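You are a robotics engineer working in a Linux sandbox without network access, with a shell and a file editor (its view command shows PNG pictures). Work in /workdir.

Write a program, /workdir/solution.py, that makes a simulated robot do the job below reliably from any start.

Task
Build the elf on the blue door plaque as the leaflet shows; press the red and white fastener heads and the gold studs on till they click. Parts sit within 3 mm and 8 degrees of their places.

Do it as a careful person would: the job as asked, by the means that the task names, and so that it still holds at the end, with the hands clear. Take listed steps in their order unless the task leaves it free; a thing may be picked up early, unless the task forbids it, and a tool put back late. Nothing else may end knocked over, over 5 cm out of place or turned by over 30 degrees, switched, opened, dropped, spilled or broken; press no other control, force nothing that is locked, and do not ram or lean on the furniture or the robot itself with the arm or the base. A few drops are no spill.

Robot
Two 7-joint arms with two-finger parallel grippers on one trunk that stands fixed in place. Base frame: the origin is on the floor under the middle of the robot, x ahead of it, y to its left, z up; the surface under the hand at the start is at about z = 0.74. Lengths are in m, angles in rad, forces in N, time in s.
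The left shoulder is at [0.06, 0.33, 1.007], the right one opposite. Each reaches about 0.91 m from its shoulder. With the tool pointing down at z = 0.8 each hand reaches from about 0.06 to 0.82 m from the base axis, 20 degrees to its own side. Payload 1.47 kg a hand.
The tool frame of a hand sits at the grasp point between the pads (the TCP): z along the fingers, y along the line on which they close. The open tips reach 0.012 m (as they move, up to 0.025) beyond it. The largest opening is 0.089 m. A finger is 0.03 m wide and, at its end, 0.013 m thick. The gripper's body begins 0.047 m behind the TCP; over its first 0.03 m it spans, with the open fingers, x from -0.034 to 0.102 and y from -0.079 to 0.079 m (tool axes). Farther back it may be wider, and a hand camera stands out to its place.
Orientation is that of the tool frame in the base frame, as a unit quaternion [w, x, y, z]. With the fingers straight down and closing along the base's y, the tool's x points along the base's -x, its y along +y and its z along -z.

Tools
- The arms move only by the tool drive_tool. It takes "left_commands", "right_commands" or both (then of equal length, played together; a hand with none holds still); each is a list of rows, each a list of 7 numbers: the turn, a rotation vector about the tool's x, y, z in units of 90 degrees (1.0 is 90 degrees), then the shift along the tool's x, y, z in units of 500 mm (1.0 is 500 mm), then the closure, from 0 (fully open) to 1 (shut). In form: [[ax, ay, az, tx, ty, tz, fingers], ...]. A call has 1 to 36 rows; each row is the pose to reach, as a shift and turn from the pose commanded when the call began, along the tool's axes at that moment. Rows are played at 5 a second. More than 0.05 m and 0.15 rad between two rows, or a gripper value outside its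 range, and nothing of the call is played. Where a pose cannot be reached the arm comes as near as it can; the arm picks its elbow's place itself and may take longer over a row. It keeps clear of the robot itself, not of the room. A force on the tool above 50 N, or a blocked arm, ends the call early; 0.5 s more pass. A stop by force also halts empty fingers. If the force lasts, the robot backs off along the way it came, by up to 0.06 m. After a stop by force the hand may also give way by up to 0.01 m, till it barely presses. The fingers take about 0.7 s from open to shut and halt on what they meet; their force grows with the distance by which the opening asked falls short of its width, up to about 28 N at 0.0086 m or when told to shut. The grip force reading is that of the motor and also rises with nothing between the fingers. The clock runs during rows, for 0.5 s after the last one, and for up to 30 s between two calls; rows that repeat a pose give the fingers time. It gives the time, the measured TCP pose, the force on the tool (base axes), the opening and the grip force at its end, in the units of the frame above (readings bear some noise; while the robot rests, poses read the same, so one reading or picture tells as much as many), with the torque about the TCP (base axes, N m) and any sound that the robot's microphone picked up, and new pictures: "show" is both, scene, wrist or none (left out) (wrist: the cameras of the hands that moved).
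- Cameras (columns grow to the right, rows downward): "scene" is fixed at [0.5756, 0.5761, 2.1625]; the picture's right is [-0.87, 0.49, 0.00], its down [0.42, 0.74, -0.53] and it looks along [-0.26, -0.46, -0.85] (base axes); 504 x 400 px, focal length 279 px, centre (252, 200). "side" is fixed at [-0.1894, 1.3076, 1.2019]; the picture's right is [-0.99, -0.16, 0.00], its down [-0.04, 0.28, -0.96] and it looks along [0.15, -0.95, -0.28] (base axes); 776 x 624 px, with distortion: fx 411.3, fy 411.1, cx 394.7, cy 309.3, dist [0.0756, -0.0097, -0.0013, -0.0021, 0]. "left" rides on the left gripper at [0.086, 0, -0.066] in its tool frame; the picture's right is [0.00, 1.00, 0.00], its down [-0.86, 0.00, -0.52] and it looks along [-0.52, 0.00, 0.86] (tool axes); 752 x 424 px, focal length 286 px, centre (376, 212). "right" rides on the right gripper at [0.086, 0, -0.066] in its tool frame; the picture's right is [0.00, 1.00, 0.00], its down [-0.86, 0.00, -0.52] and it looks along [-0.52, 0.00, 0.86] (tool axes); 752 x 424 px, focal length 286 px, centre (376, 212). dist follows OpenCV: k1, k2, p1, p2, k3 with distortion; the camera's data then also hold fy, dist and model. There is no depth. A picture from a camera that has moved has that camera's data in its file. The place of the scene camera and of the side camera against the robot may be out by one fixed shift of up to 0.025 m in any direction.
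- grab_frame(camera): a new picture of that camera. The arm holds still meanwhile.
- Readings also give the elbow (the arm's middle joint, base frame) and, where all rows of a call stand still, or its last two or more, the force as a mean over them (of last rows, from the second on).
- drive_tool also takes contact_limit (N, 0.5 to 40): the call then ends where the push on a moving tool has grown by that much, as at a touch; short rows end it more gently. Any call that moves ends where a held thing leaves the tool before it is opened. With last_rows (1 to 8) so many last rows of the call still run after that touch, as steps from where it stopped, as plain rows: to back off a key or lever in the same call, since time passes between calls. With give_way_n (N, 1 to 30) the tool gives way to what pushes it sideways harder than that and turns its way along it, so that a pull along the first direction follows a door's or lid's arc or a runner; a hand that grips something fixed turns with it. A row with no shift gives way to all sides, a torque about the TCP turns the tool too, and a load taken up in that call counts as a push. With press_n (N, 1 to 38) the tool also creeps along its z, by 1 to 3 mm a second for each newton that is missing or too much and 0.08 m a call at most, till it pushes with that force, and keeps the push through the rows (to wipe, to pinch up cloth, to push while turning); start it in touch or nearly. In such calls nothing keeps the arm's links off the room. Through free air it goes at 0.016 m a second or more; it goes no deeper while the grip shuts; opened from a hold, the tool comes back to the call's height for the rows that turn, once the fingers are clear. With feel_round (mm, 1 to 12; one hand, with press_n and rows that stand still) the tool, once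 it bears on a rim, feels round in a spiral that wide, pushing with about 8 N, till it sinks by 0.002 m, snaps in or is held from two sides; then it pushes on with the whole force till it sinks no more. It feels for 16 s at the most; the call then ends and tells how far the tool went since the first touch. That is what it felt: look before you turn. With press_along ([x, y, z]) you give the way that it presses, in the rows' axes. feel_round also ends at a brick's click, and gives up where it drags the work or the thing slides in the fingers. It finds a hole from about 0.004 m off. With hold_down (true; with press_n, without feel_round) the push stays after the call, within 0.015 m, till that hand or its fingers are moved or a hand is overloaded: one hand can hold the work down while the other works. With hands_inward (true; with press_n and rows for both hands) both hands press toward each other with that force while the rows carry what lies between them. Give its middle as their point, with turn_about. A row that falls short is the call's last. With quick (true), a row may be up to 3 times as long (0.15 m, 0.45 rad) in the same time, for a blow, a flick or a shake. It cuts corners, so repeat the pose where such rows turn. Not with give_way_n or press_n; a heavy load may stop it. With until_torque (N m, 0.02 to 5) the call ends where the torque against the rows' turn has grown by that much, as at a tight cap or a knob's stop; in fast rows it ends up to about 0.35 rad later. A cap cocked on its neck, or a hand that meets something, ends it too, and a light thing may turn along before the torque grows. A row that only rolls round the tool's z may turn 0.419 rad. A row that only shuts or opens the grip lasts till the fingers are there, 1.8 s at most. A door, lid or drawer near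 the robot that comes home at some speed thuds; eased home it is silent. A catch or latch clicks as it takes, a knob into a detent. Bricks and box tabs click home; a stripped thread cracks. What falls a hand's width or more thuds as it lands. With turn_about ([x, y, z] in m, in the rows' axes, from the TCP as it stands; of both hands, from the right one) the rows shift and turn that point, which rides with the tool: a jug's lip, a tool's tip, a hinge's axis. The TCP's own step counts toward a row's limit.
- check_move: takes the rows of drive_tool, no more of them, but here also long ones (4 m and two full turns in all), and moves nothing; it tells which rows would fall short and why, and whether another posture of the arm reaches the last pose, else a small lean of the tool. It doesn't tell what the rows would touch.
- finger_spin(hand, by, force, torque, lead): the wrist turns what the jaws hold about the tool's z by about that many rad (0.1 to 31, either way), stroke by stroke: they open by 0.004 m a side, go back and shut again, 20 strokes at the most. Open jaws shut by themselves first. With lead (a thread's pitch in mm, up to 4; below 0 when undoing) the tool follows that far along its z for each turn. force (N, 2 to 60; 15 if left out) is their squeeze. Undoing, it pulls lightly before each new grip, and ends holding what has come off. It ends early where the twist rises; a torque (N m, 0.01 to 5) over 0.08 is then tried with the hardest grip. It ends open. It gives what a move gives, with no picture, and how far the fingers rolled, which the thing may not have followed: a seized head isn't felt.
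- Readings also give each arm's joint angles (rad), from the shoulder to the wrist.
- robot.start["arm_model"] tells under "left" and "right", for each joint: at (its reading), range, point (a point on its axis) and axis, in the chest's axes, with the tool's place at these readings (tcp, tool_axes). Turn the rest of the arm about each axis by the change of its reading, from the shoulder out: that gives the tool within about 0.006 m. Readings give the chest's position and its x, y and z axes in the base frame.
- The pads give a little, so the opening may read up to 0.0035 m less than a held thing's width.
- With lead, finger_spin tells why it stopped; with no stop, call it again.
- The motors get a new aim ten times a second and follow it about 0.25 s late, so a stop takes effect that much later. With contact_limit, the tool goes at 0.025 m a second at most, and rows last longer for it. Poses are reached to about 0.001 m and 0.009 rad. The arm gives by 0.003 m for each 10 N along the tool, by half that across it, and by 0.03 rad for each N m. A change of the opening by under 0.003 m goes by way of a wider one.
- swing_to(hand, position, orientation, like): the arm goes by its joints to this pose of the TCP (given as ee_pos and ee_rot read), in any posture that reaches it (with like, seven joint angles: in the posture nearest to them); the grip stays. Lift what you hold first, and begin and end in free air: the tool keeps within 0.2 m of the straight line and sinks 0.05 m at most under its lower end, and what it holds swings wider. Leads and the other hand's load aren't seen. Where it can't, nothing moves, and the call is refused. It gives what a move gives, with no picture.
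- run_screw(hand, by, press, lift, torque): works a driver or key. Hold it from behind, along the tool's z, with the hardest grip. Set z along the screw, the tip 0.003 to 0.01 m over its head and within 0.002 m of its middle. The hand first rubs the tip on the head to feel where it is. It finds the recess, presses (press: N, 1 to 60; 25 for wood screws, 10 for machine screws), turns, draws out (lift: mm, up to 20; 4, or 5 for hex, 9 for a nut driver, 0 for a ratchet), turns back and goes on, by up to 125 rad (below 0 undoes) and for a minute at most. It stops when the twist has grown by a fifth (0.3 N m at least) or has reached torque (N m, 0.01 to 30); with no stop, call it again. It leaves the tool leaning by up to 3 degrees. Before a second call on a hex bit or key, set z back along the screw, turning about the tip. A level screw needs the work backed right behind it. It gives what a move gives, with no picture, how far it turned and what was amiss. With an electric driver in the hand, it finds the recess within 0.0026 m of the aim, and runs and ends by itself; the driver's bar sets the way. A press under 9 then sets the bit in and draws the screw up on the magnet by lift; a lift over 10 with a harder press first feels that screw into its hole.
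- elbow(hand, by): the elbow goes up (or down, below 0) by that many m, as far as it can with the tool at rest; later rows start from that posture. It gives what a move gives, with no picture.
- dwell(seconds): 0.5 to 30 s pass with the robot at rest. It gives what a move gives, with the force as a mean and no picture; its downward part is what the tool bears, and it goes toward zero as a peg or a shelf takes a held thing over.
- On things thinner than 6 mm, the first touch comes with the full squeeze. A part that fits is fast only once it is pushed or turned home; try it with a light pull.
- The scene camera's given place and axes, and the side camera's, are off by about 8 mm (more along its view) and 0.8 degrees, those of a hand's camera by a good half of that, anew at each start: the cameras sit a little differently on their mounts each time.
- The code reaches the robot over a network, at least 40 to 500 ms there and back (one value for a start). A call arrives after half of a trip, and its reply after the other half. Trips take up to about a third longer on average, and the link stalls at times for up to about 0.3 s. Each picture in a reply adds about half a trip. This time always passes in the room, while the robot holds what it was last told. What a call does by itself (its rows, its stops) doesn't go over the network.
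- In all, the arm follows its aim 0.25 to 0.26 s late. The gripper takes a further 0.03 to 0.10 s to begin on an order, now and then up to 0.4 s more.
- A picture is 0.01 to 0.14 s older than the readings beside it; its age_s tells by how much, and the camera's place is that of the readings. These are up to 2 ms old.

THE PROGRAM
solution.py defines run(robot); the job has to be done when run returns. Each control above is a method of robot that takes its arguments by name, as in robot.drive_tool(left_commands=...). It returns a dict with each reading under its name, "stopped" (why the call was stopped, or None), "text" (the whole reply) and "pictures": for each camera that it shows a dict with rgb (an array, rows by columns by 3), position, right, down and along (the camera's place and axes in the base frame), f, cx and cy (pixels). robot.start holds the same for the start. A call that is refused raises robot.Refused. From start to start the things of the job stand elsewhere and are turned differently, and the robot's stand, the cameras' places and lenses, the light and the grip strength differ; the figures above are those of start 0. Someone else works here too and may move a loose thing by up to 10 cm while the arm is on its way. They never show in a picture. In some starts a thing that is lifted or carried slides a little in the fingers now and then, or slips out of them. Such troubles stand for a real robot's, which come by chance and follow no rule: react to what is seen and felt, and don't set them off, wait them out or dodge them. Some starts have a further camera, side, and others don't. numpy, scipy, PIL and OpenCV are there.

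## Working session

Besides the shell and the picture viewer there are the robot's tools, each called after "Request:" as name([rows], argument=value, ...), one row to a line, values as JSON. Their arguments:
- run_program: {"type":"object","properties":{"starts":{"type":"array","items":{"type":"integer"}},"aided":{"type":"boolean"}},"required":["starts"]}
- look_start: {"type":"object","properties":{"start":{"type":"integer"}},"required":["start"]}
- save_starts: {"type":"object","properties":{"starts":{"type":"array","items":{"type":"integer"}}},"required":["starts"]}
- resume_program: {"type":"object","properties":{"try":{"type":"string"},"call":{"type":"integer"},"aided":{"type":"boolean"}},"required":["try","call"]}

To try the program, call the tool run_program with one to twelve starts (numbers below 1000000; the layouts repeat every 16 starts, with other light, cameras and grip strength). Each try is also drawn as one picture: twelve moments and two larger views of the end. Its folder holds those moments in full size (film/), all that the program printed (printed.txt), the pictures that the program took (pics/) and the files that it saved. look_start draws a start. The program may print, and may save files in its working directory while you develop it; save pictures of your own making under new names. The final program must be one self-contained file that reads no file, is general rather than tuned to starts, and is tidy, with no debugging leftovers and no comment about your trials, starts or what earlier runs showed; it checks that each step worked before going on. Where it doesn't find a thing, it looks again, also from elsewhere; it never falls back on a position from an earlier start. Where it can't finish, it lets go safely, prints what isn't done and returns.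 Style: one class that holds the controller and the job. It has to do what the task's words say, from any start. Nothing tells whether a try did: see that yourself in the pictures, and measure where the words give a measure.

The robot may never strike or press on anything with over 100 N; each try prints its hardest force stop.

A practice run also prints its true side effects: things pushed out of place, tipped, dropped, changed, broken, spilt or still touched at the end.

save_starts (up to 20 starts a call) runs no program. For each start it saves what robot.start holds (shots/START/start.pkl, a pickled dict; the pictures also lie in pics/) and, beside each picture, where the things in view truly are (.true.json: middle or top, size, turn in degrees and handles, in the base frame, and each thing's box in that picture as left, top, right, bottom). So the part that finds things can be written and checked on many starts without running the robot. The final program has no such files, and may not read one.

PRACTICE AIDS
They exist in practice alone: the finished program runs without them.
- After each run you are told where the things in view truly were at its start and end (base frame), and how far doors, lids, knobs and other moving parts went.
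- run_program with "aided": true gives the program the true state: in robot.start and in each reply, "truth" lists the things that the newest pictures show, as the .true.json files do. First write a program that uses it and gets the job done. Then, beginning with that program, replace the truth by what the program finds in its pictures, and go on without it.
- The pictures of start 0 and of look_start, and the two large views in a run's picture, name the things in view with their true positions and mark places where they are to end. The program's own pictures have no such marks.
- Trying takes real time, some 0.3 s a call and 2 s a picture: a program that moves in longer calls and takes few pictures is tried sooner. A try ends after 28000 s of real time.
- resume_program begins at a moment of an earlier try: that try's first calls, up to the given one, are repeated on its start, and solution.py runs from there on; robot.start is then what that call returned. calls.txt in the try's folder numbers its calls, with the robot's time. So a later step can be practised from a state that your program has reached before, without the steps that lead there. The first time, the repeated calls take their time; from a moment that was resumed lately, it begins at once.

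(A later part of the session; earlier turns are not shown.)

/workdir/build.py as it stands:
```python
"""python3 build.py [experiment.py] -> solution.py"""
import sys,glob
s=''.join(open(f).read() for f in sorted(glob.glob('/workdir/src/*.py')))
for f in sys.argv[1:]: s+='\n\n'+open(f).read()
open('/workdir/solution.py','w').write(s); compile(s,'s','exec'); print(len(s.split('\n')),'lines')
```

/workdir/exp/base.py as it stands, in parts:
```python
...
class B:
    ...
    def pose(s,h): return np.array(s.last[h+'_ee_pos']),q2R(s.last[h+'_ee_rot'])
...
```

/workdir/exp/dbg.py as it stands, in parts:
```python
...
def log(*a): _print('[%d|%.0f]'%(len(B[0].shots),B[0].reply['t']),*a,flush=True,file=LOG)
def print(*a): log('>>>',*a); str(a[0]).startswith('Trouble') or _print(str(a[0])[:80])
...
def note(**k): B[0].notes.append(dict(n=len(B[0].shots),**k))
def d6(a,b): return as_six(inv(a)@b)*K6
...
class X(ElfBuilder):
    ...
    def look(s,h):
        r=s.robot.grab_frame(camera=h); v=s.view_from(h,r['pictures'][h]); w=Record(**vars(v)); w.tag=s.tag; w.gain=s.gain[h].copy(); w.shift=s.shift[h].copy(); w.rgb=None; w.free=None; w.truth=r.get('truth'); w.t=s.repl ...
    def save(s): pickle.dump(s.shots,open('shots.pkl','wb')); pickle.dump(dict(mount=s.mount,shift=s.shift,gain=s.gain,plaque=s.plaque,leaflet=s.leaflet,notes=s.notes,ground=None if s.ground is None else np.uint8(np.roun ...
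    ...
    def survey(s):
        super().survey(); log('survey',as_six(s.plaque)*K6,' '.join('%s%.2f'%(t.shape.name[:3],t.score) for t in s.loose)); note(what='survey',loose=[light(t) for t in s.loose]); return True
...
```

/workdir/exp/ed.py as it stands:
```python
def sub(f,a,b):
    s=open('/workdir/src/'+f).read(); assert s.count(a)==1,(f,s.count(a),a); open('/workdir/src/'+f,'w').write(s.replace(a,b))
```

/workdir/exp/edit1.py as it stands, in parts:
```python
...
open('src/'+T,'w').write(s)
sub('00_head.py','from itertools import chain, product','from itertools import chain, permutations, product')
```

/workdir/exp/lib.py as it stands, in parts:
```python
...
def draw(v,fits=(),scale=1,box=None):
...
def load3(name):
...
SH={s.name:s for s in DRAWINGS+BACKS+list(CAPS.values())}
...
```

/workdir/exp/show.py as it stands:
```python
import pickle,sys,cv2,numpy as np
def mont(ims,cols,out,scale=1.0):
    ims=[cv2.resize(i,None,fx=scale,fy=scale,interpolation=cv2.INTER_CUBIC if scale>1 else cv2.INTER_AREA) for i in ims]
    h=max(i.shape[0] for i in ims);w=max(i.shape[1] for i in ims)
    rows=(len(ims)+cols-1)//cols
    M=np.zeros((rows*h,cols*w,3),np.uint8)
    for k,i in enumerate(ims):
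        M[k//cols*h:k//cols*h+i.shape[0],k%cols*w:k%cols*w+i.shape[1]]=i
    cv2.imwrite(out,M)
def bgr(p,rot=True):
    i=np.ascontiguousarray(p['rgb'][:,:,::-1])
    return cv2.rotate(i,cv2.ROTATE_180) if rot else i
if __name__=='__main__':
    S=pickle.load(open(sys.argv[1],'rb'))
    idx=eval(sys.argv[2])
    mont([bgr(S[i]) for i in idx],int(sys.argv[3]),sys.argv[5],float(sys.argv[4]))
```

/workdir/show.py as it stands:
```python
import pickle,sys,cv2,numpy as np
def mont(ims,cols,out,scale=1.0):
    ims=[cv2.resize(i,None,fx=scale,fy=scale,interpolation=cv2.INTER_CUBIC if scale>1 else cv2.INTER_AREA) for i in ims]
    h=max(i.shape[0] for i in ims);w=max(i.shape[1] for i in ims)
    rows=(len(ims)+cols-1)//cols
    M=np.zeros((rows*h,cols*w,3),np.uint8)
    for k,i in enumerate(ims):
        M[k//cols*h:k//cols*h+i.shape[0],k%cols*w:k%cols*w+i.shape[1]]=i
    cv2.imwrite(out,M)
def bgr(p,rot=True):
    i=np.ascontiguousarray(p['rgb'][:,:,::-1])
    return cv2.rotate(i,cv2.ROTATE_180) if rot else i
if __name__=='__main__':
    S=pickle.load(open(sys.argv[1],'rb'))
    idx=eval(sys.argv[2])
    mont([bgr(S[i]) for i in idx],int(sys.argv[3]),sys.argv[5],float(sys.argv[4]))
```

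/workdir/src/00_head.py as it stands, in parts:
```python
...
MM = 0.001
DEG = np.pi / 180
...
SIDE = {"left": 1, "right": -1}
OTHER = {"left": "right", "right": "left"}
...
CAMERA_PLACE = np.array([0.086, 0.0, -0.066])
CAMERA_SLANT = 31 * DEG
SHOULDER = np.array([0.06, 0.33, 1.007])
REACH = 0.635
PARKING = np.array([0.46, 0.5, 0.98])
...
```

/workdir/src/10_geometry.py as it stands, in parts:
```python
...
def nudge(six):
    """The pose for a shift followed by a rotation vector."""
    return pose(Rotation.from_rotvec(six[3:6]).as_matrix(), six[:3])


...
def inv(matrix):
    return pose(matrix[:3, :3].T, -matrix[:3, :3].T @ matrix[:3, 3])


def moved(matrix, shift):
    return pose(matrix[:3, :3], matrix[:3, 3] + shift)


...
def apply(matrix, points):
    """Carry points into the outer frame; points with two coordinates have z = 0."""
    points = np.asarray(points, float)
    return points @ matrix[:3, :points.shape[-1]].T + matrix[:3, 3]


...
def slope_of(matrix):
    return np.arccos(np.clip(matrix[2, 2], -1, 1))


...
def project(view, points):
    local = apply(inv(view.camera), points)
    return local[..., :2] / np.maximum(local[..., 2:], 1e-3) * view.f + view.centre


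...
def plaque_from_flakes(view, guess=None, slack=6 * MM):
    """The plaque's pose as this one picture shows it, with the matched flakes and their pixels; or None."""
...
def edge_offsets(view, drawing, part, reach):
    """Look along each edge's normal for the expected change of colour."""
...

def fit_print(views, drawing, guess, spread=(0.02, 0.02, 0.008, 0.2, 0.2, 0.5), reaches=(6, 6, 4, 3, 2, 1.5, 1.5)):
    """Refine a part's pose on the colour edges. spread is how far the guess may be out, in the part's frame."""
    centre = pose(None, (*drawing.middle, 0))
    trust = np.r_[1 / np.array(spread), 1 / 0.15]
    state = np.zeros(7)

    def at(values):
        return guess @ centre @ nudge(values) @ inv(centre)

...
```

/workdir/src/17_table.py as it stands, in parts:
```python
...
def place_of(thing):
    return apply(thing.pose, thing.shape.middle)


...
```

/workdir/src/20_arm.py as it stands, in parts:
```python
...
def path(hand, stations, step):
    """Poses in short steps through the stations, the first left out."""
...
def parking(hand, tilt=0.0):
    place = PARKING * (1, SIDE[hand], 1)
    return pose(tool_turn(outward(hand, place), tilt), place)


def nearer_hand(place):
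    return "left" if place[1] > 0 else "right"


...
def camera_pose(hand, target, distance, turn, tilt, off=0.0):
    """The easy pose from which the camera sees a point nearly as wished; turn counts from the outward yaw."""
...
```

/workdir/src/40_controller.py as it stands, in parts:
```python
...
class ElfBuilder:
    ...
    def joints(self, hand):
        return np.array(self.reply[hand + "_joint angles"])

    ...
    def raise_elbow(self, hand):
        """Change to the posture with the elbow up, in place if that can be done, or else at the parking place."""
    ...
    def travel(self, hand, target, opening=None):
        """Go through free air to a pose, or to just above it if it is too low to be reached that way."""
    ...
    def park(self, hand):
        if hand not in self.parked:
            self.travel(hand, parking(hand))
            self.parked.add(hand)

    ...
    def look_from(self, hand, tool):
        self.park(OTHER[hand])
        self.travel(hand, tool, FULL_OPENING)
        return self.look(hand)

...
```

```bash
cd /workdir && cat > exp/e_post.py <<'E'
class Y(X):
    def pair(s,h,place,dist,shape=None,at=None):
        tool=camera_pose(h,place,dist,0,18*DEG,6*DEG); V=[[],[]]
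        for side in(-1,1):
            a=s.look_from(h,moved(tool,side*.05*tool[:3,1])); j=s.joints(h); t0=s.tool(h); s.reply=s.robot.dwell(seconds=1); t1=s.tool(h); b=s.look(h); V[0].append(a); V[1].append(b); s.shots[-1].joints=j
            o=''
            for v in(a,b):
                p=plaque_from_flakes(v,s.plaque)
                if p and len(p.points)>14: o+=' pl %d %s'%(len(p.points),d6(s.plaque,p.pose))
            log('  ',h,j,'tool',d6(t0,t1)[:3],'cam',d6(a.given,b.given)[:3],o)
        if shape: log(shape.name,' '.join('%.2f (%s)'%(fit_print(v,shape,at).score,' '.join('%.2f'%fit_print([w],shape,at).score for w in v)) for v in V)); note(what='part',name=shape.name,pose=at,fit=at)
    def tour(s,h):
        for x,y in((-.05,.05),(.06,-.05)): s.pair(h,s.plaque[:3,3]+(x,y,0),.16)
        for t in s.loose:
            if t.shape.flat and nearer_hand(place_of(t))==h: s.pair(h,place_of(t),.21 if t.shape.knob else .16,t.shape,t.pose)
    def build(s):
        s.survey()
        for h in SIDE:
            s.park(OTHER[h]); s.travel(h,parking(h)); s.raise_elbow(h); s.tour(h)
            p=parking(h,25*DEG); s.travel(h,p@pose(None,(.07,0,.07))); x,y,z,w=Rotation.from_matrix(p[:3,:3]).as_quat()
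            s.reply=s.robot.swing_to(hand=h,position=p[:3,3].tolist(),orientation=[w,x,y,z],like=[.9,-1,-1.1,2.5,-1.2,1.1,.8]); log('SWIVEL'); s.tour(h)
        for h in SIDE:
            s.park(OTHER[h]); s.travel(h,parking(h)); s.raise_elbow(h)
            p=parking(h,30*DEG); s.travel(h,p@pose(None,(.07,0,.07))); x,y,z,w=Rotation.from_matrix(p[:3,:3]).as_quat()
            for like in([-.2,.3,-.3,1.9,-2.9,-.6,2.9],[-.6,.3,.3,1.9,2.9,-.6,-2.9]):
                try: s.reply=s.robot.swing_to(hand=h,position=p[:3,3].tolist(),orientation=[w,x,y,z],like=like)
                except s.robot.Refused as e: log('REFUSED',e)
                log('FLIPPED?',s.joints(h))
                if s.joints(h)[5]<0: break
            s.park(h); log('FLIP end',s.joints(h))
def run(robot):
    b=Y(robot)
    try: b.build()
    finally: b.save()
E
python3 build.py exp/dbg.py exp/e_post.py
```

```text
2219 lines
```

Request:
run_program(starts=[65,74], aided=true)

```text
start 65: the program ran to its end; ended at 506 s after 313 calls; force stops 0; side effects: none; picture: runs/020_start65/film.png
truly, at the start (base frame, m): door plaque middle [0.602, 0.075, 0.756], turned -90.0 degrees; elf hand middle [0.611, -0.401, 0.743], turned -98.0 degrees; elf boot middle [0.72, -0.32, 0.757], turned 80.0 degrees; elf hand middle [0.561, 0.454, 0.758], turned -143.0 degrees; elf boot middle [0.612, 0.277, 0.749], turned -66.0 degrees; elf sleeve middle [0.474, -0.239, 0.749], turned -131.0 degrees; elf sleeve middle [0.456, 0.359, 0.749], turned 55.0 degrees; elf thigh middle [0.456, 0.259, 0.748], turned 47.0 degrees; elf thigh middle [0.476, 0.562, 0.743], turned 112.0 degrees; elf tunic middle [0.643, -0.146, 0.761], turned 174.0 degrees; elf head middle [0.724, 0.435, 0.762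], turned 127.0 degrees; fastener head middle [0.534, -0.34, 0.751], turned -139.0 degrees; fastener head middle [0.75, -0.073, 0.745], turned 177.0 degrees; fastener head middle [0.811, -0.222, 0.745], turned 136.0 degrees; fastener head middle [0.548, -0.22, 0.751], turned -133.0 degrees; fastener head middle [0.409, -0.137, 0.745], turned 61.0 degrees
truly, at the end (base frame, m): door plaque middle [0.602, 0.075, 0.756], turned -90.0 degrees; elf hand middle [0.611, -0.401, 0.743], turned -98.0 degrees; elf boot middle [0.72, -0.32, 0.757], turned 80.0 degrees; elf hand middle [0.561, 0.454, 0.758], turned -143.0 degrees; elf boot middle [0.612, 0.277, 0.749], turned -66.0 degrees; elf sleeve middle [0.474, -0.239, 0.749], turned -131.0 degrees; elf sleeve middle [0.456, 0.359, 0.749], turned 55.0 degrees; elf thigh middle [0.456, 0.259, 0.748], turned 47.0 degrees; elf thigh middle [0.476, 0.562, 0.743], turned 112.0 degrees; elf tunic middle [0.643, -0.146, 0.761], turned 174.0 degrees; elf head middle [0.724, 0.435, 0.762], turned 127.0 degrees; fastener head middle [0.534, -0.34, 0.751], turned -139.0 degrees; fastener head middle [0.548, -0.22, 0.751], turned -133.0 degrees; fastener head middle [0.409, -0.137, 0.745], turned 61.0 degrees; fastener head middle [0.543, -0.299, 0.751], turned -178.0 degrees; large stud middle [0.623, -0.288, 0.752], turned -75.0 degrees

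start 74: the program ran to its end; ended at 492 s after 302 calls; force stops 0; side effects: none; picture: runs/020_start74/film.png
truly, at the start (base frame, m): door plaque middle [0.674, 0.122, 0.756], turned -88.0 degrees; elf hand middle [0.531, -0.227, 0.749], turned -69.0 degrees; elf boot middle [0.749, -0.299, 0.749], turned 69.0 degrees; elf hand middle [0.527, 0.386, 0.758], turned -106.0 degrees; elf boot middle [0.679, 0.359, 0.756], turned -102.0 degrees; elf sleeve middle [0.541, -0.387, 0.743], turned -169.0 degrees; elf sleeve middle [0.852, 0.426, 0.743], turned 116.0 degrees; elf thigh middle [0.619, 0.582, 0.746], turned -10.0 degrees; elf thigh middle [0.488, 0.569, 0.748], turned 76.0 degrees; elf tunic middle [0.766, -0.135, 0.763], turned -180.0 degrees; elf head middle [0.76, 0.551, 0.758], turned -173.0 degrees; fastener head middle [0.499, -0.046, 0.751], turned 127.0 degrees; fastener head middle [0.652, -0.197, 0.751], turned -100.0 degrees; fastener head middle [0.577, -0.081, 0.751], turned -45.0 degrees; fastener head middle [0.602, -0.191, 0.751], turned 30.0 degrees; fastener head middle [0.638, -0.287, 0.751], turned -2.0 degrees
truly, at the end (base frame, m): door plaque middle [0.674, 0.122, 0.756], turned -88.0 degrees; elf hand middle [0.531, -0.227, 0.749], turned -69.0 degrees; elf boot middle [0.749, -0.299, 0.749], turned 69.0 degrees; elf hand middle [0.527, 0.386, 0.758], turned -106.0 degrees; elf boot middle [0.679, 0.359, 0.756], turned -102.0 degrees; elf sleeve middle [0.541, -0.387, 0.743], turned -169.0 degrees; elf sleeve middle [0.852, 0.426, 0.743], turned 116.0 degrees; elf thigh middle [0.619, 0.582, 0.746], turned -10.0 degrees; elf thigh middle [0.488, 0.569, 0.748], turned 76.0 degrees; elf tunic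 middle [0.766, -0.135, 0.763], turned -180.0 degrees; elf head middle [0.76, 0.551, 0.758], turned -173.0 degrees; fastener head middle [0.499, -0.046, 0.751], turned 127.0 degrees; fastener head middle [0.602, -0.191, 0.751], turned 30.0 degrees; fastener head middle [0.638, -0.287, 0.751], turned -2.0 degrees; fastener head middle [0.456, 0.021, 0.745], turned 37.0 degrees; large stud middle [0.485, -0.354, 0.746], turned -6.0 degrees
```

```bash
cd /workdir; sed -n '/survey/,$p' runs/020_start74/log.txt | sed -E 's/^\[[0-9]+\|[0-9]+\] +//; s/ +/ /g; s/ pl [0-9]+ \[[^]]*\]( pl)/\1/' | cut -c1-170 | awk 'NR<=48 || /FLIP|REFUS|SWI/'
```

```text
survey [673.8 122.5 754. 0. 0. -88.2] thi1.00 sle1.00 han0.99 hea0.99 boo0.99 thi0.98 sle0.98 boo0.97 tun0.94 han0.94 red0.92 whi0.92 whi0.89 gol0.89 red0.89 red0.88 red0
SWING left [ 0.8 -0.3 -1.1 2.1 -0.3 1.2 0.2] [-0.3 -0.1 -0.1 2.1 -0. 1.1 0. ] [460. 500.2 979. ]
left [-0.1 0.4 0.3 2. -0.1 0.7 0. ] tool [ 0.4 0.1 -0.2] cam [-0. -0. 0.1] pl 27 [-0. -0.5 0.2 -0. -0.1 -0. ]
left [ 0.1 0.4 0.3 2. -0.2 0.7 0.2] tool [-0. -0.1 -0. ] cam [-0. -0.1 -0. ] pl 31 [ 0.2 -0.2 0.1 -0. -0.1 -0. ]
left [ 0.1 0.8 0.3 1.5 -0.2 0.7 0.1] tool [-0.4 0. 0.1] cam [0. 0. 0.] pl 42 [-0.6 -0. 0. -0. -0.1 -0. ]
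left [ 0.3 0.7 0.2 1.5 -0.3 0.7 0.2] tool [ 0.1 -0.1 -0.1] cam [0. 0. 0.] pl 41 [-0.4 0.4 0.1 -0. -0.1 0. ]
left [-0.5 0.5 -0. 1.8 0. 0.7 -0.1] tool [-0. 0.3 -0. ] cam [0. 0. 0.] 
left [-0.3 0.5 -0. 1.9 -0. 0.7 0.1] tool [-0. -0.2 -0. ] cam [0. 0. 0.] 
thigh 0.91 (1.00 1.00) 0.95 (1.00 0.99)
left [-0.4 0.7 0. 1.4 0. 0.8 -0.1] tool [-0.1 -0. -0. ] cam [-0. 0.1 0.1] 
left [-0.2 0.7 0. 1.4 -0.1 0.8 0.1] tool [-0.1 0. 0.2] cam [0.1 0. 0. ] 
head 0.96 (0.97 0.98) 0.96 (0.97 0.98)
left [ 0.1 0.2 -0.4 2.3 -0.4 0.7 1.9] tool [-0.2 0.1 0.1] cam [ 0. -0.1 0.1] 
left [ 0. 0.4 -0.4 2. -0.3 0.8 1.8] tool [-0.1 -0.2 -0.1] cam [-0.1 0.1 0. ] 
thigh 1.00 (1.00 1.00) 1.00 (0.99 1.00)
left [-0.3 1. 0.2 1.2 -0.2 0.7 0. ] tool [ 0.1 0.1 -0.3] cam [-0.1 0.1 -0.1] 
left [-0.1 1. 0.2 1.2 -0.2 0.7 0.2] tool [ 0. -0.1 0. ] cam [ 0. 0. -0.1] 
sleeve 0.87 (0.99 1.00) 0.87 (1.00 1.00)
left [-0.4 0.5 0.3 1.8 -0.2 0.7 0. ] tool [ 0.2 0. -0.2] cam [ 0. -0. 0.1] pl 15 [ 0. -1.4 0.5 -0. -0.1 -0. ]
left [-0.2 0.5 0.3 1.8 -0.2 0.7 0.2] tool [-0. 0.3 -0. ] cam [ 0. -0.1 0.1] pl 19 [-0. -0.6 0.4 -0. -0.1 0. ]
boot (mirrored) 0.76 (0.91 0.93) 0.70 (0.90 0.92)
left [-1. 0.4 0.7 2. 0.1 0.8 -1.7] tool [0. 0. 0.] cam [0. 0. 0.] 
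left [-1.1 0.1 0.8 2.4 0.4 0.7 -1.9] tool [ 0.1 -0.2 -0.1] cam [-0.1 -0. -0.1] 
hand (mirrored) 0.85 (0.95 0.91) 0.86 (0.94 0.92)
SWIVEL
SWING left [ 2.2 -0.9 -1.7 1.8 -1. 1.2 0.5] [ 0.2 0.3 -0. 1.9 0. 0.8 -0.1] [611.1 228.4 900.3]
left [ 0.2 0.4 -0. 2. 0. 0.6 -0.1] tool [ 0. -0. -0.1] cam [ 0.1 0. -0.1] pl 25 [ 0. -0.5 0.4 -0. -0.1 -0. ]
left [ 0.3 0.4 0. 2. -0. 0.6 0.1] tool [-0. 0.2 -0. ] cam [0. 0.1 0. ] pl 31 [ 0.1 -0. 0. -0. -0.1 -0. ]
left [ 0.3 0.7 0. 1.5 -0. 0.7 -0.1] tool [-0.1 0. 0.2] cam [ 0. 0. -0.1] pl 41 [-0.3 -0.2 0.1 -0. -0.1 -0. ]
left [ 0.4 0.7 0. 1.5 -0.1 0.7 0.1] tool [-0.1 -0.1 -0. ] cam [ 0.1 -0. -0. ] pl 42 [-0.2 0.4 -0. -0. -0.1 -0. ]
left [-0.3 0.5 -0.2 1.8 0.2 0.7 -0.2] tool [-0.1 0.2 -0. ] cam [0. 0. 0.] 
left [-0.1 0.5 -0.2 1.9 0.1 0.7 -0. ] tool [ 0.1 -0.1 -0.1] cam [ 0.1 0.1 -0.1] 
thigh 0.85 (1.00 1.00) 0.86 (1.00 1.00)
left [-0.3 0.7 -0.2 1.4 0.2 0.8 -0.2] tool [-0.2 -0.1 -0.1] cam [-0.1 0.1 0. ] 
left [-0.1 0.7 -0.2 1.4 0.1 0.8 0. ] tool [-0.1 -0.1 -0. ] cam [-0. -0. 0.1] 
head 0.95 (0.99 0.99) 0.94 (0.98 0.99)
left [ 0.4 0.2 -0.7 2.3 -0.3 0.7 1.9] tool [ 0.1 -0.1 -0.1] cam [0.1 0. 0. ] 
left [ 0.3 0.5 -0.6 2. -0.1 0.8 1.7] tool [ 0.1 -0. -0.2] cam [0. 0. 0.] 
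thigh 0.99 (1.00 1.00) 1.00 (1.00 1.00)
left [-0.2 1. 0. 1.1 0. 0.7 -0.1] tool [-0.1 -0. 0.1] cam [-0. 0.1 0. ] 
left [-0. 1. -0. 1.1 -0. 0.7 0.1] tool [ 0.1 -0.2 -0.1] cam [0.1 0. 0. ] 
sleeve 0.93 (1.00 0.99) 0.92 (1.00 0.99)
left [-0.1 0.5 0. 1.8 -0. 0.7 -0.1] tool [-0.2 -0. 0.3] cam [ 0. 0.1 -0.2] pl 15 [-0.1 -1.2 0.8 -0. -0.1 -0. ]
left [ 0. 0.5 0. 1.8 -0. 0.7 0.1] tool [ 0. -0.2 -0.1] cam [0. 0. 0.] pl 21 [-0.3 -0.8 0.5 -0. -0.1 0. ]
boot (mirrored) 0.87 (0.89 0.94) 0.85 (0.90 0.94)
left [-0.7 0.4 0.4 2. 0.3 0.8 -1.8] tool [ 0. -0.1 0. ] cam [0. 0. 0.] 
left [-0.7 0.1 0.4 2.4 0.5 0.7 -2. ] tool [ 0.1 -0.2 0. ] cam [-0.1 -0. -0.1] 
hand (mirrored) 0.87 (0.93 0.90) 0.87 (0.91 0.90)
SWING right [-1.5 -0.3 1.1 2.1 0.3 1.2 -0.2] [-0.4 -0.1 0. 2.1 0. 1.1 -0. ] [ 459.9 -500.4 979.4]
SWIVEL
SWING left [-0.9 -0.1 0.4 2.1 0.1 1.1 -0.1] [-0.5 -0.1 0. 2.1 0. 1.1 -0. ] [459.9 500.4 979.8]
FLIPPED? [-1.1 -0.1 0.6 2.1 -3. -0.6 3. ]
SWING left [-2.8 -0.8 1.8 1.5 -2.4 -1.5 2.5] [-0.4 -0.1 0. 2.1 0. 1.1 -0. ] [461.3 500.2 980. ]
FLIP end [-0.5 -0.1 0. 2.1 0. 1.1 -0. ]
SWING right [ 0.7 -0.3 -1. 2.1 -0.2 1.1 0.2] [-0.3 -0.1 -0.1 2.1 -0. 1.1 0. ] [ 460.3 -500. 979.8]
FLIPPED? [-1. -0.1 0.6 2.1 -3. -0.6 3. ]
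SWING right [-2.8 -0.8 1.8 1.5 -2.4 -1.5 2.5] [-0.4 -0.1 0. 2.1 -0. 1.1 0. ] [ 460.2 -501. 980.4]
FLIP end [-0.4 -0.1 0. 2.1 0. 1.1 -0. ]
```

```bash
cd /workdir && cat > /tmp/e.py <<'E'
import sys; sys.path.insert(0,'exp')
from ed import sub
s=open('src/10_geometry.py').read(); a=s.index('def fit_print(')
s=s[:a]+'''def fit_print(views, drawing, guess, spread=(0.02, 0.02, 0.008, 0.2, 0.2, 0.5)):
    """Refine a part's pose on the colour edges. spread is how far the guess may be out, in the part's frame."""
    centre = pose(None, (*drawing.middle, 0))
    # Further unknowns: by how many pixels the rim swells, and how far each earlier camera is off against the last.
    trust = 1 / np.r_[spread, 0.15, np.full(3 * len(views) - 3, CAMERA_DOUBT)]
    state = np.zeros(len(trust))

    def at(values):
        part = guess @ centre @ nudge(values) @ inv(centre)
        return [moved(part, shift) for shift in values[7:].reshape(-1, 3)] + [part]

    def residuals(values, seen):
        return np.concatenate([(((project(view, apply(part, drawing.points)) - edge.targets) * edge.normals).sum(1)
                                + values[6] * drawing.rim)[edge.found]
                               for view, part, edge in zip(views, at(values), seen)])

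    for reach in (6, 6, 4, 3, 2, 1.5, 1.5):
        seen = [edge_offsets(view, drawing, part, reach) for view, part in zip(views, at(state))]
        error = residuals(state, seen)
        if len(error) < 25:
            return Record(shape=drawing, pose=guess, score=0.0, visible=0.0)
        slopes = np.stack([(residuals(state + 1e-5 * axis, seen) - error) / 1e-5 for axis in np.eye(len(state))], 1)
        change = np.zeros(len(state))
        for _ in range(4):
            # Neighbouring edge points err alike, so each counts for less than its own scatter would suggest.
            weight = 1 / (1 + ((error + slopes @ change) / (0.22 * reach)) ** 2) ** 2 / (0.45 * reach) ** 2
            normal = slopes.T @ (slopes * weight[:, None]) + np.diag(trust ** 2)
            change = -np.linalg.solve(normal, slopes.T @ (error * weight) + trust ** 2 * state)
        state += change
    seen = [edge_offsets(view, drawing, part, 2) for view, part in zip(views, at(state))]
    visible = sum(edge.visible.sum() for edge in seen)
    hits = sum((edge.found & (abs(edge.offset) < 0.9)).sum() for edge in seen)
    return Record(shape=drawing, pose=at(state)[-1], score=hits / max(visible, 1),
                  visible=visible / len(views) / len(drawing.points))
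'''
open('src/10_geometry.py','w').write(s)
sub('00_head.py','CAMERA_SLANT = 31 * DEG\n','CAMERA_SLANT = 31 * DEG\nCAMERA_DOUBT = 0.5 * MM\n')
E
grep -n "reaches" src/*.py | cut -c1-80; python3 /tmp/e.py; cat > exp/f1.py <<'E'
exec(open('exp/lib.py').read())
for run in (65,74):
    S,st=load3(run); print(S.raw[20].truth[0] if run==65 else '')
    for k in sorted((k for k in st.notes if k['what']=='part'),key=lambda k:(k['name'],round(k['pose'][1,3],2))):
        vs=[S[k['n']-4],S[k['n']-2]]; sh=SH[k['name']]; o=''
        for CAMERA_DOUBT in (1e-6,.15e-3,.5e-3):
            f=fit_print(vs,sh,k['pose']); o+='| %.2f z %.1f s %4.1f '%(f.score,place_of(f)[2]*1e3,slope_of(f.pose)/DEG)
        print(run,k['name'][:5],np.int32(place_of(f)[:2]*1e3),o,'| single',' '.join('%.1f'%(place_of(fit_print([v],sh,k['pose']))[2]*1e3) for v in vs))
E
./py exp/f1.py
```

```text
src/10_geometry.py:418:def fit_print(views, drawing, guess, spread=(0.02, 0.02, 
src/10_geometry.py:432:    for reach in reaches:
{'name': 'door plaque', 'centre': [0.602, 0.075, 0.756], 'size': [0.25, 0.33, 0.033], 'yaw': -90.0, 'tilt': 0, 'foot_top_z': [0.74, 0.773]}
65 boot [ 722 -327] | 0.65 z 758.1 s 10.4 | 0.68 z 758.3 s 11.1 | 0.68 z 758.8 s 10.7  | single 759.1 758.9
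65 boot [ 722 -327] | 0.68 z 757.9 s 11.2 | 0.68 z 758.0 s 11.1 | 0.69 z 758.6 s 10.7  | single 759.0 758.8
65 boot  [612 269] | 0.84 z 751.1 s  0.7 | 0.83 z 751.1 s  0.7 | 0.84 z 751.1 s  0.6  | single 752.0 752.7
65 boot  [611 269] | 0.82 z 751.3 s  0.7 | 0.81 z 751.3 s  0.7 | 0.82 z 751.3 s  0.7  | single 752.3 752.9
65 hand [ 610 -399] | 0.84 z 745.1 s  2.2 | 0.84 z 745.1 s  2.3 | 0.84 z 745.1 s  2.2  | single 747.3 745.3
65 hand [ 611 -399] | 0.83 z 744.6 s  2.2 | 0.83 z 744.6 s  2.2 | 0.84 z 744.7 s  1.9  | single 747.2 745.0
65 hand  [561 453] | 0.89 z 759.9 s  0.8 | 0.89 z 759.9 s  0.8 | 0.89 z 759.9 s  0.8  | single 759.4 760.5
65 hand  [560 453] | 0.88 z 759.9 s  1.6 | 0.90 z 759.9 s  0.8 | 0.90 z 760.0 s  0.9  | single 759.2 760.7
65 head [719 434] | 0.93 z 757.8 s  7.0 | 0.94 z 757.6 s  6.9 | 0.93 z 757.6 s  6.9  | single 757.4 757.7
65 head [719 434] | 0.91 z 758.5 s  6.9 | 0.92 z 758.1 s  7.0 | 0.92 z 757.7 s  7.0  | single 757.5 757.9
65 sleev [ 474 -238] | 0.76 z 751.2 s  4.4 | 0.79 z 751.4 s  3.8 | 0.95 z 752.1 s  0.8  | single 753.1 754.8
65 sleev [ 474 -238] | 0.77 z 751.4 s  3.8 | 0.77 z 751.5 s  3.2 | 0.92 z 752.4 s  0.5  | single 753.3 754.5
65 sleev [456 359] | 0.99 z 750.9 s  0.9 | 0.99 z 751.0 s  0.9 | 0.98 z 751.8 s  0.8  | single 753.2 754.0
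65 sleev [456 359] | 0.99 z 751.7 s  0.9 | 0.98 z 751.8 s  0.8 | 0.98 z 752.1 s  0.7  | single 753.3 754.5
65 thigh [455 259] | 1.00 z 750.1 s  9.2 | 1.00 z 750.1 s  9.2 | 1.00 z 750.2 s  9.2  | single 750.7 750.9
65 thigh [455 259] | 1.00 z 749.7 s  9.3 | 1.00 z 749.9 s  9.3 | 1.00 z 750.2 s  9.3  | single 750.7 751.4
65 thigh [476 562] | 1.00 z 745.2 s  0.5 | 1.00 z 745.3 s  0.5 | 1.00 z 745.7 s  0.4  | single 746.0 746.3
65 thigh [476 562] | 1.00 z 745.2 s  0.3 | 1.00 z 745.3 s  0.3 | 0.99 z 745.7 s  0.3  | single 745.9 746.4
65 tunic [ 644 -144] | 0.75 z 758.3 s  6.3 | 0.75 z 758.6 s  6.4 | 0.78 z 759.7 s  6.5  | single 759.5 760.3
65 tunic [ 644 -144] | 0.77 z 758.9 s  6.4 | 0.77 z 759.2 s  6.5 | 0.80 z 759.7 s  6.6  | single 759.3 760.0

74 boot [ 749 -307] | 0.81 z 750.6 s  0.5 | 0.82 z 750.8 s  0.4 | 0.84 z 751.4 s  0.4  | single 751.7 752.3
74 boot [ 749 -307] | 0.80 z 750.8 s  0.9 | 0.82 z 750.8 s  0.4 | 0.82 z 751.2 s  0.4  | single 751.4 752.0
74 boot  [675 352] | 0.76 z 759.8 s 12.6 | 0.89 z 760.0 s 11.9 | 0.91 z 760.1 s 11.9  | single 760.4 760.5
74 boot  [675 352] | 0.87 z 760.2 s 11.8 | 0.90 z 760.2 s 11.9 | 0.91 z 760.1 s 11.9  | single 760.5 760.3
74 hand [ 531 -226] | 0.93 z 750.3 s  0.7 | 0.92 z 750.3 s  0.8 | 0.93 z 750.3 s  0.8  | single 751.4 750.8
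74 hand [ 532 -226] | 0.88 z 751.2 s  0.2 | 0.88 z 751.1 s  0.2 | 0.93 z 750.7 s  0.6  | single 750.4 751.6
74 hand  [527 385] | 0.86 z 759.4 s 17.8 | 0.89 z 759.4 s 17.9 | 0.92 z 759.5 s 18.3  | single 759.2 758.5
74 hand  [527 385] | 0.87 z 759.6 s 17.9 | 0.90 z 759.6 s 18.0 | 0.90 z 759.6 s 18.3  | single 759.2 758.5
74 head [759 545] | 0.96 z 755.1 s  8.7 | 0.97 z 754.8 s  8.7 | 0.98 z 754.6 s  8.6  | single 754.9 754.5
74 head [759 546] | 0.94 z 754.9 s  8.6 | 0.98 z 754.5 s  8.6 | 0.99 z 754.3 s  8.5  | single 754.4 754.3
74 sleev [ 541 -386] | 0.99 z 745.4 s  0.7 | 1.00 z 745.4 s  0.7 | 1.00 z 745.4 s  0.7  | single 745.6 746.0
74 sleev [ 541 -386] | 0.98 z 745.3 s  1.0 | 0.98 z 745.4 s  0.8 | 0.98 z 745.5 s  0.8  | single 745.6 746.1
74 sleev [852 425] | 0.87 z 745.6 s  0.7 | 1.00 z 745.4 s  0.5 | 1.00 z 745.6 s  0.7  | single 747.0 746.4
74 sleev [852 426] | 0.93 z 745.6 s  0.4 | 1.00 z 745.5 s  0.8 | 1.00 z 745.6 s  1.3  | single 746.3 746.0
74 thigh [487 570] | 1.00 z 751.1 s 10.3 | 1.00 z 751.0 s 10.2 | 1.00 z 751.1 s 10.3  | single 751.4 751.5
74 thigh [487 570] | 0.99 z 751.4 s 10.2 | 1.00 z 751.3 s 10.2 | 1.00 z 751.3 s 10.2  | single 751.4 751.5
74 thigh [619 583] | 0.92 z 748.7 s 10.4 | 0.99 z 748.5 s 10.3 | 0.99 z 748.4 s 10.3  | single 749.0 749.3
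74 thigh [619 583] | 0.85 z 749.1 s 10.0 | 0.98 z 748.7 s 10.1 | 1.00 z 748.6 s 10.3  | single 748.9 749.7
74 tunic [ 767 -133] | 0.87 z 759.8 s  0.3 | 0.87 z 759.9 s  0.3 | 0.87 z 760.1 s  0.3  | single 759.7 760.3
74 tunic [ 766 -133] | 0.86 z 759.9 s  0.4 | 0.87 z 759.9 s  0.3 | 0.87 z 760.0 s  0.3  | single 759.6 760.3
```

```bash
cd /workdir && cat > exp/f2.py <<'E'
exec(open('exp/lib.py').read())
S,st=load3(65); ims=[]
for k in [k for k in st.notes if k['what']=='part' and k['name'] in('boot','sleeve') and k['pose'][1,3]<0][:2]:
    vs=[S[k['n']-4],S[k['n']-2]]; sh=SH[k['name']]; f=fit_print(vs,sh,k['pose'])
    for v in vs:
        g=fit_print([v],sh,f.pose); print(g.score,g.visible); ims.append(draw(v,[(sh,g.pose)],4,(project(v,place_of(f)),95)))
cv2.imwrite('v/a.png',np.vstack([np.hstack(ims[:2]),np.hstack(ims[2:])])[80:-80])
E
./py exp/f2.py
```

```text
0.9289940828402367 1.0
0.9644970414201184 1.0
0.7531486146095718 1.0
0.760705289672544 1.0
```

View /workdir/v/a.png

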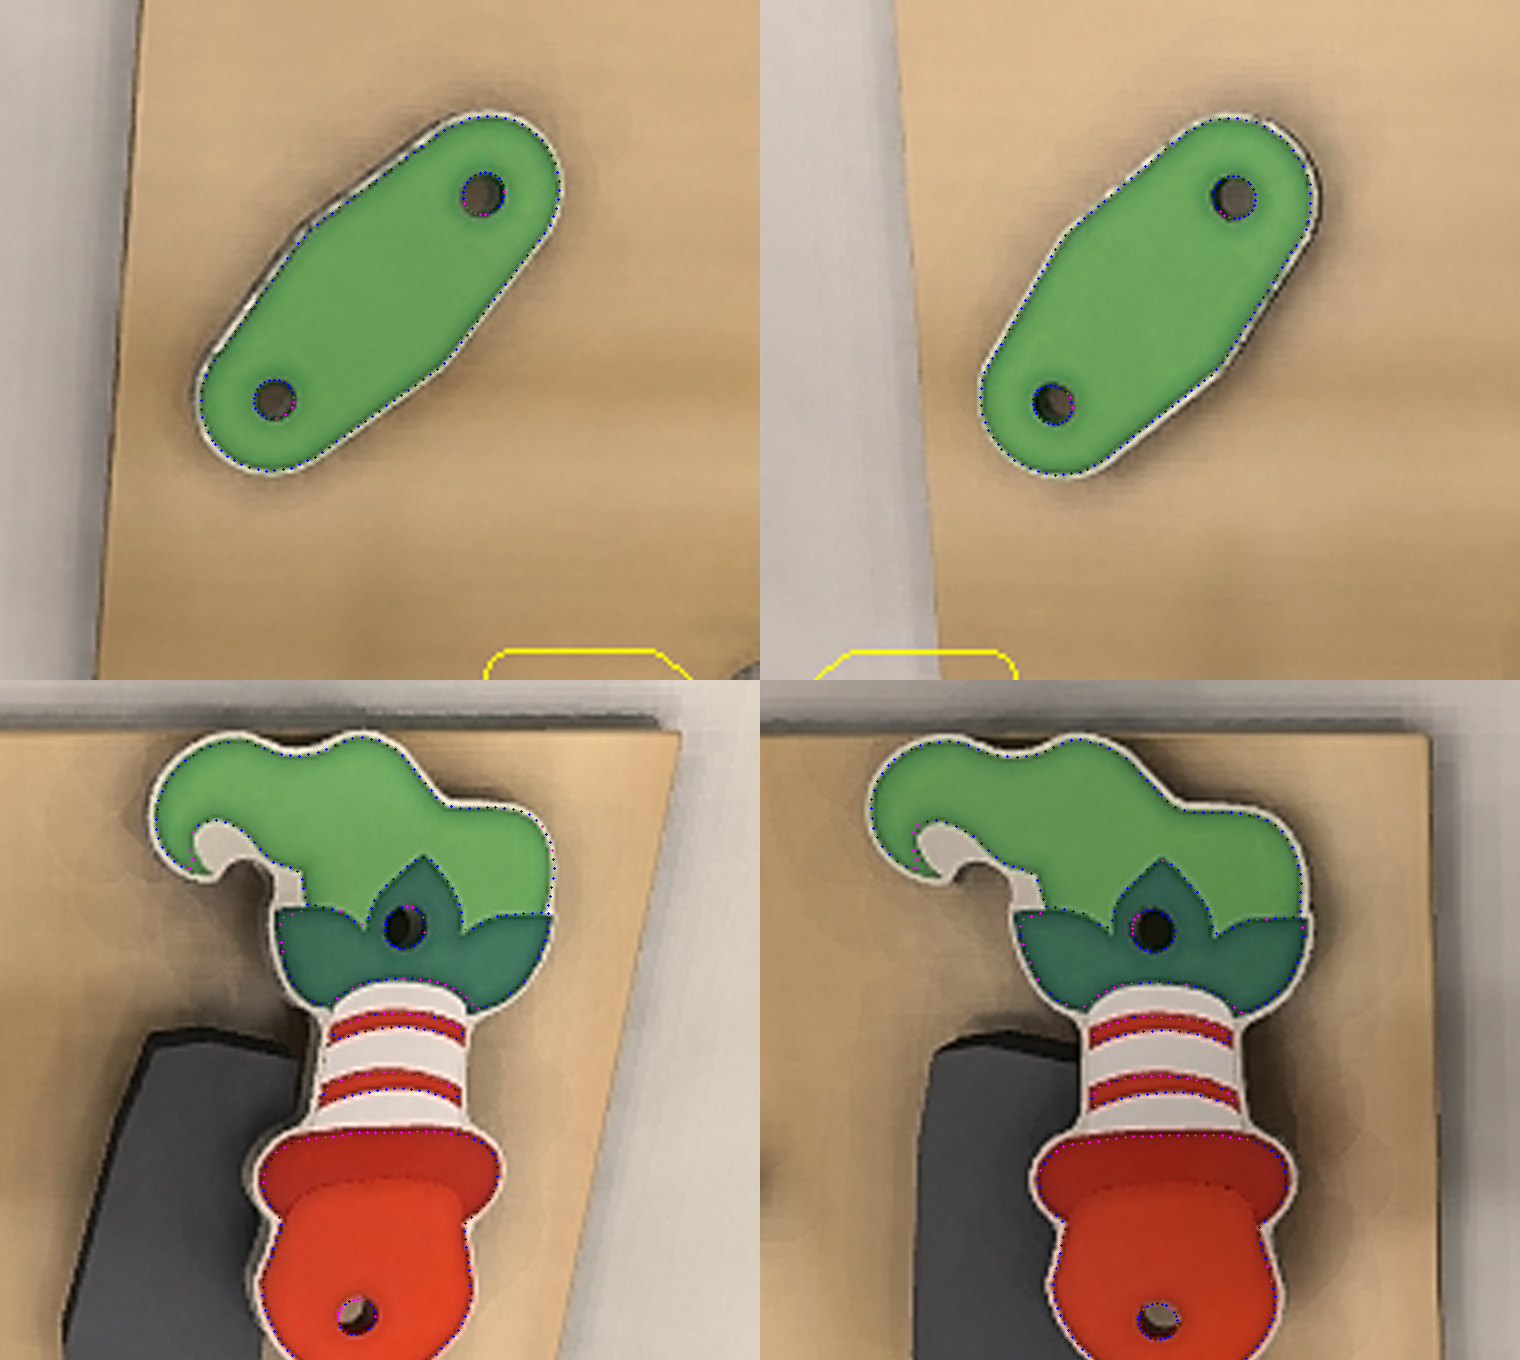

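```bash
cd /workdir; ls; wc -l src/*.py; cat build.py; ls runs | tail -30
```

```text
build.py
exp
mont.py
pics
py
runs
sh.py
shots
show.py
solution.py
src
src_015
start0
v
    81 src/00_head.py
   129 src/05_data.py
   451 src/10_geometry.py
   169 src/15_caps.py
   333 src/17_table.py
   132 src/20_arm.py
   286 src/25_plan.py
   192 src/40_controller.py
   338 src/45_job.py
     4 src/50_run.py
  2115 total
"""python3 build.py [experiment.py] -> solution.py"""
import sys,glob
s=''.join(open(f).read() for f in sorted(glob.glob('/workdir/src/*.py')))
for f in sys.argv[1:]: s+='\n\n'+open(f).read()
open('/workdir/solution.py','w').write(s); compile(s,'s','exec'); print(len(s.split('\n')),'lines')
015_start48
015_start50
015_start51
015_start52
015_start53
015_start63
016_start51
017_start67
018_start65
018_start70
018_start71
018_start72
018_start73
018_start74
018_start75
018_start76
018_start77
018_start78
018_start79
018_start83
019_start65
019_start71
019_start72
019_start74
019_start75
019_start77
019_start79
019_start83
020_start65
020_start74
```

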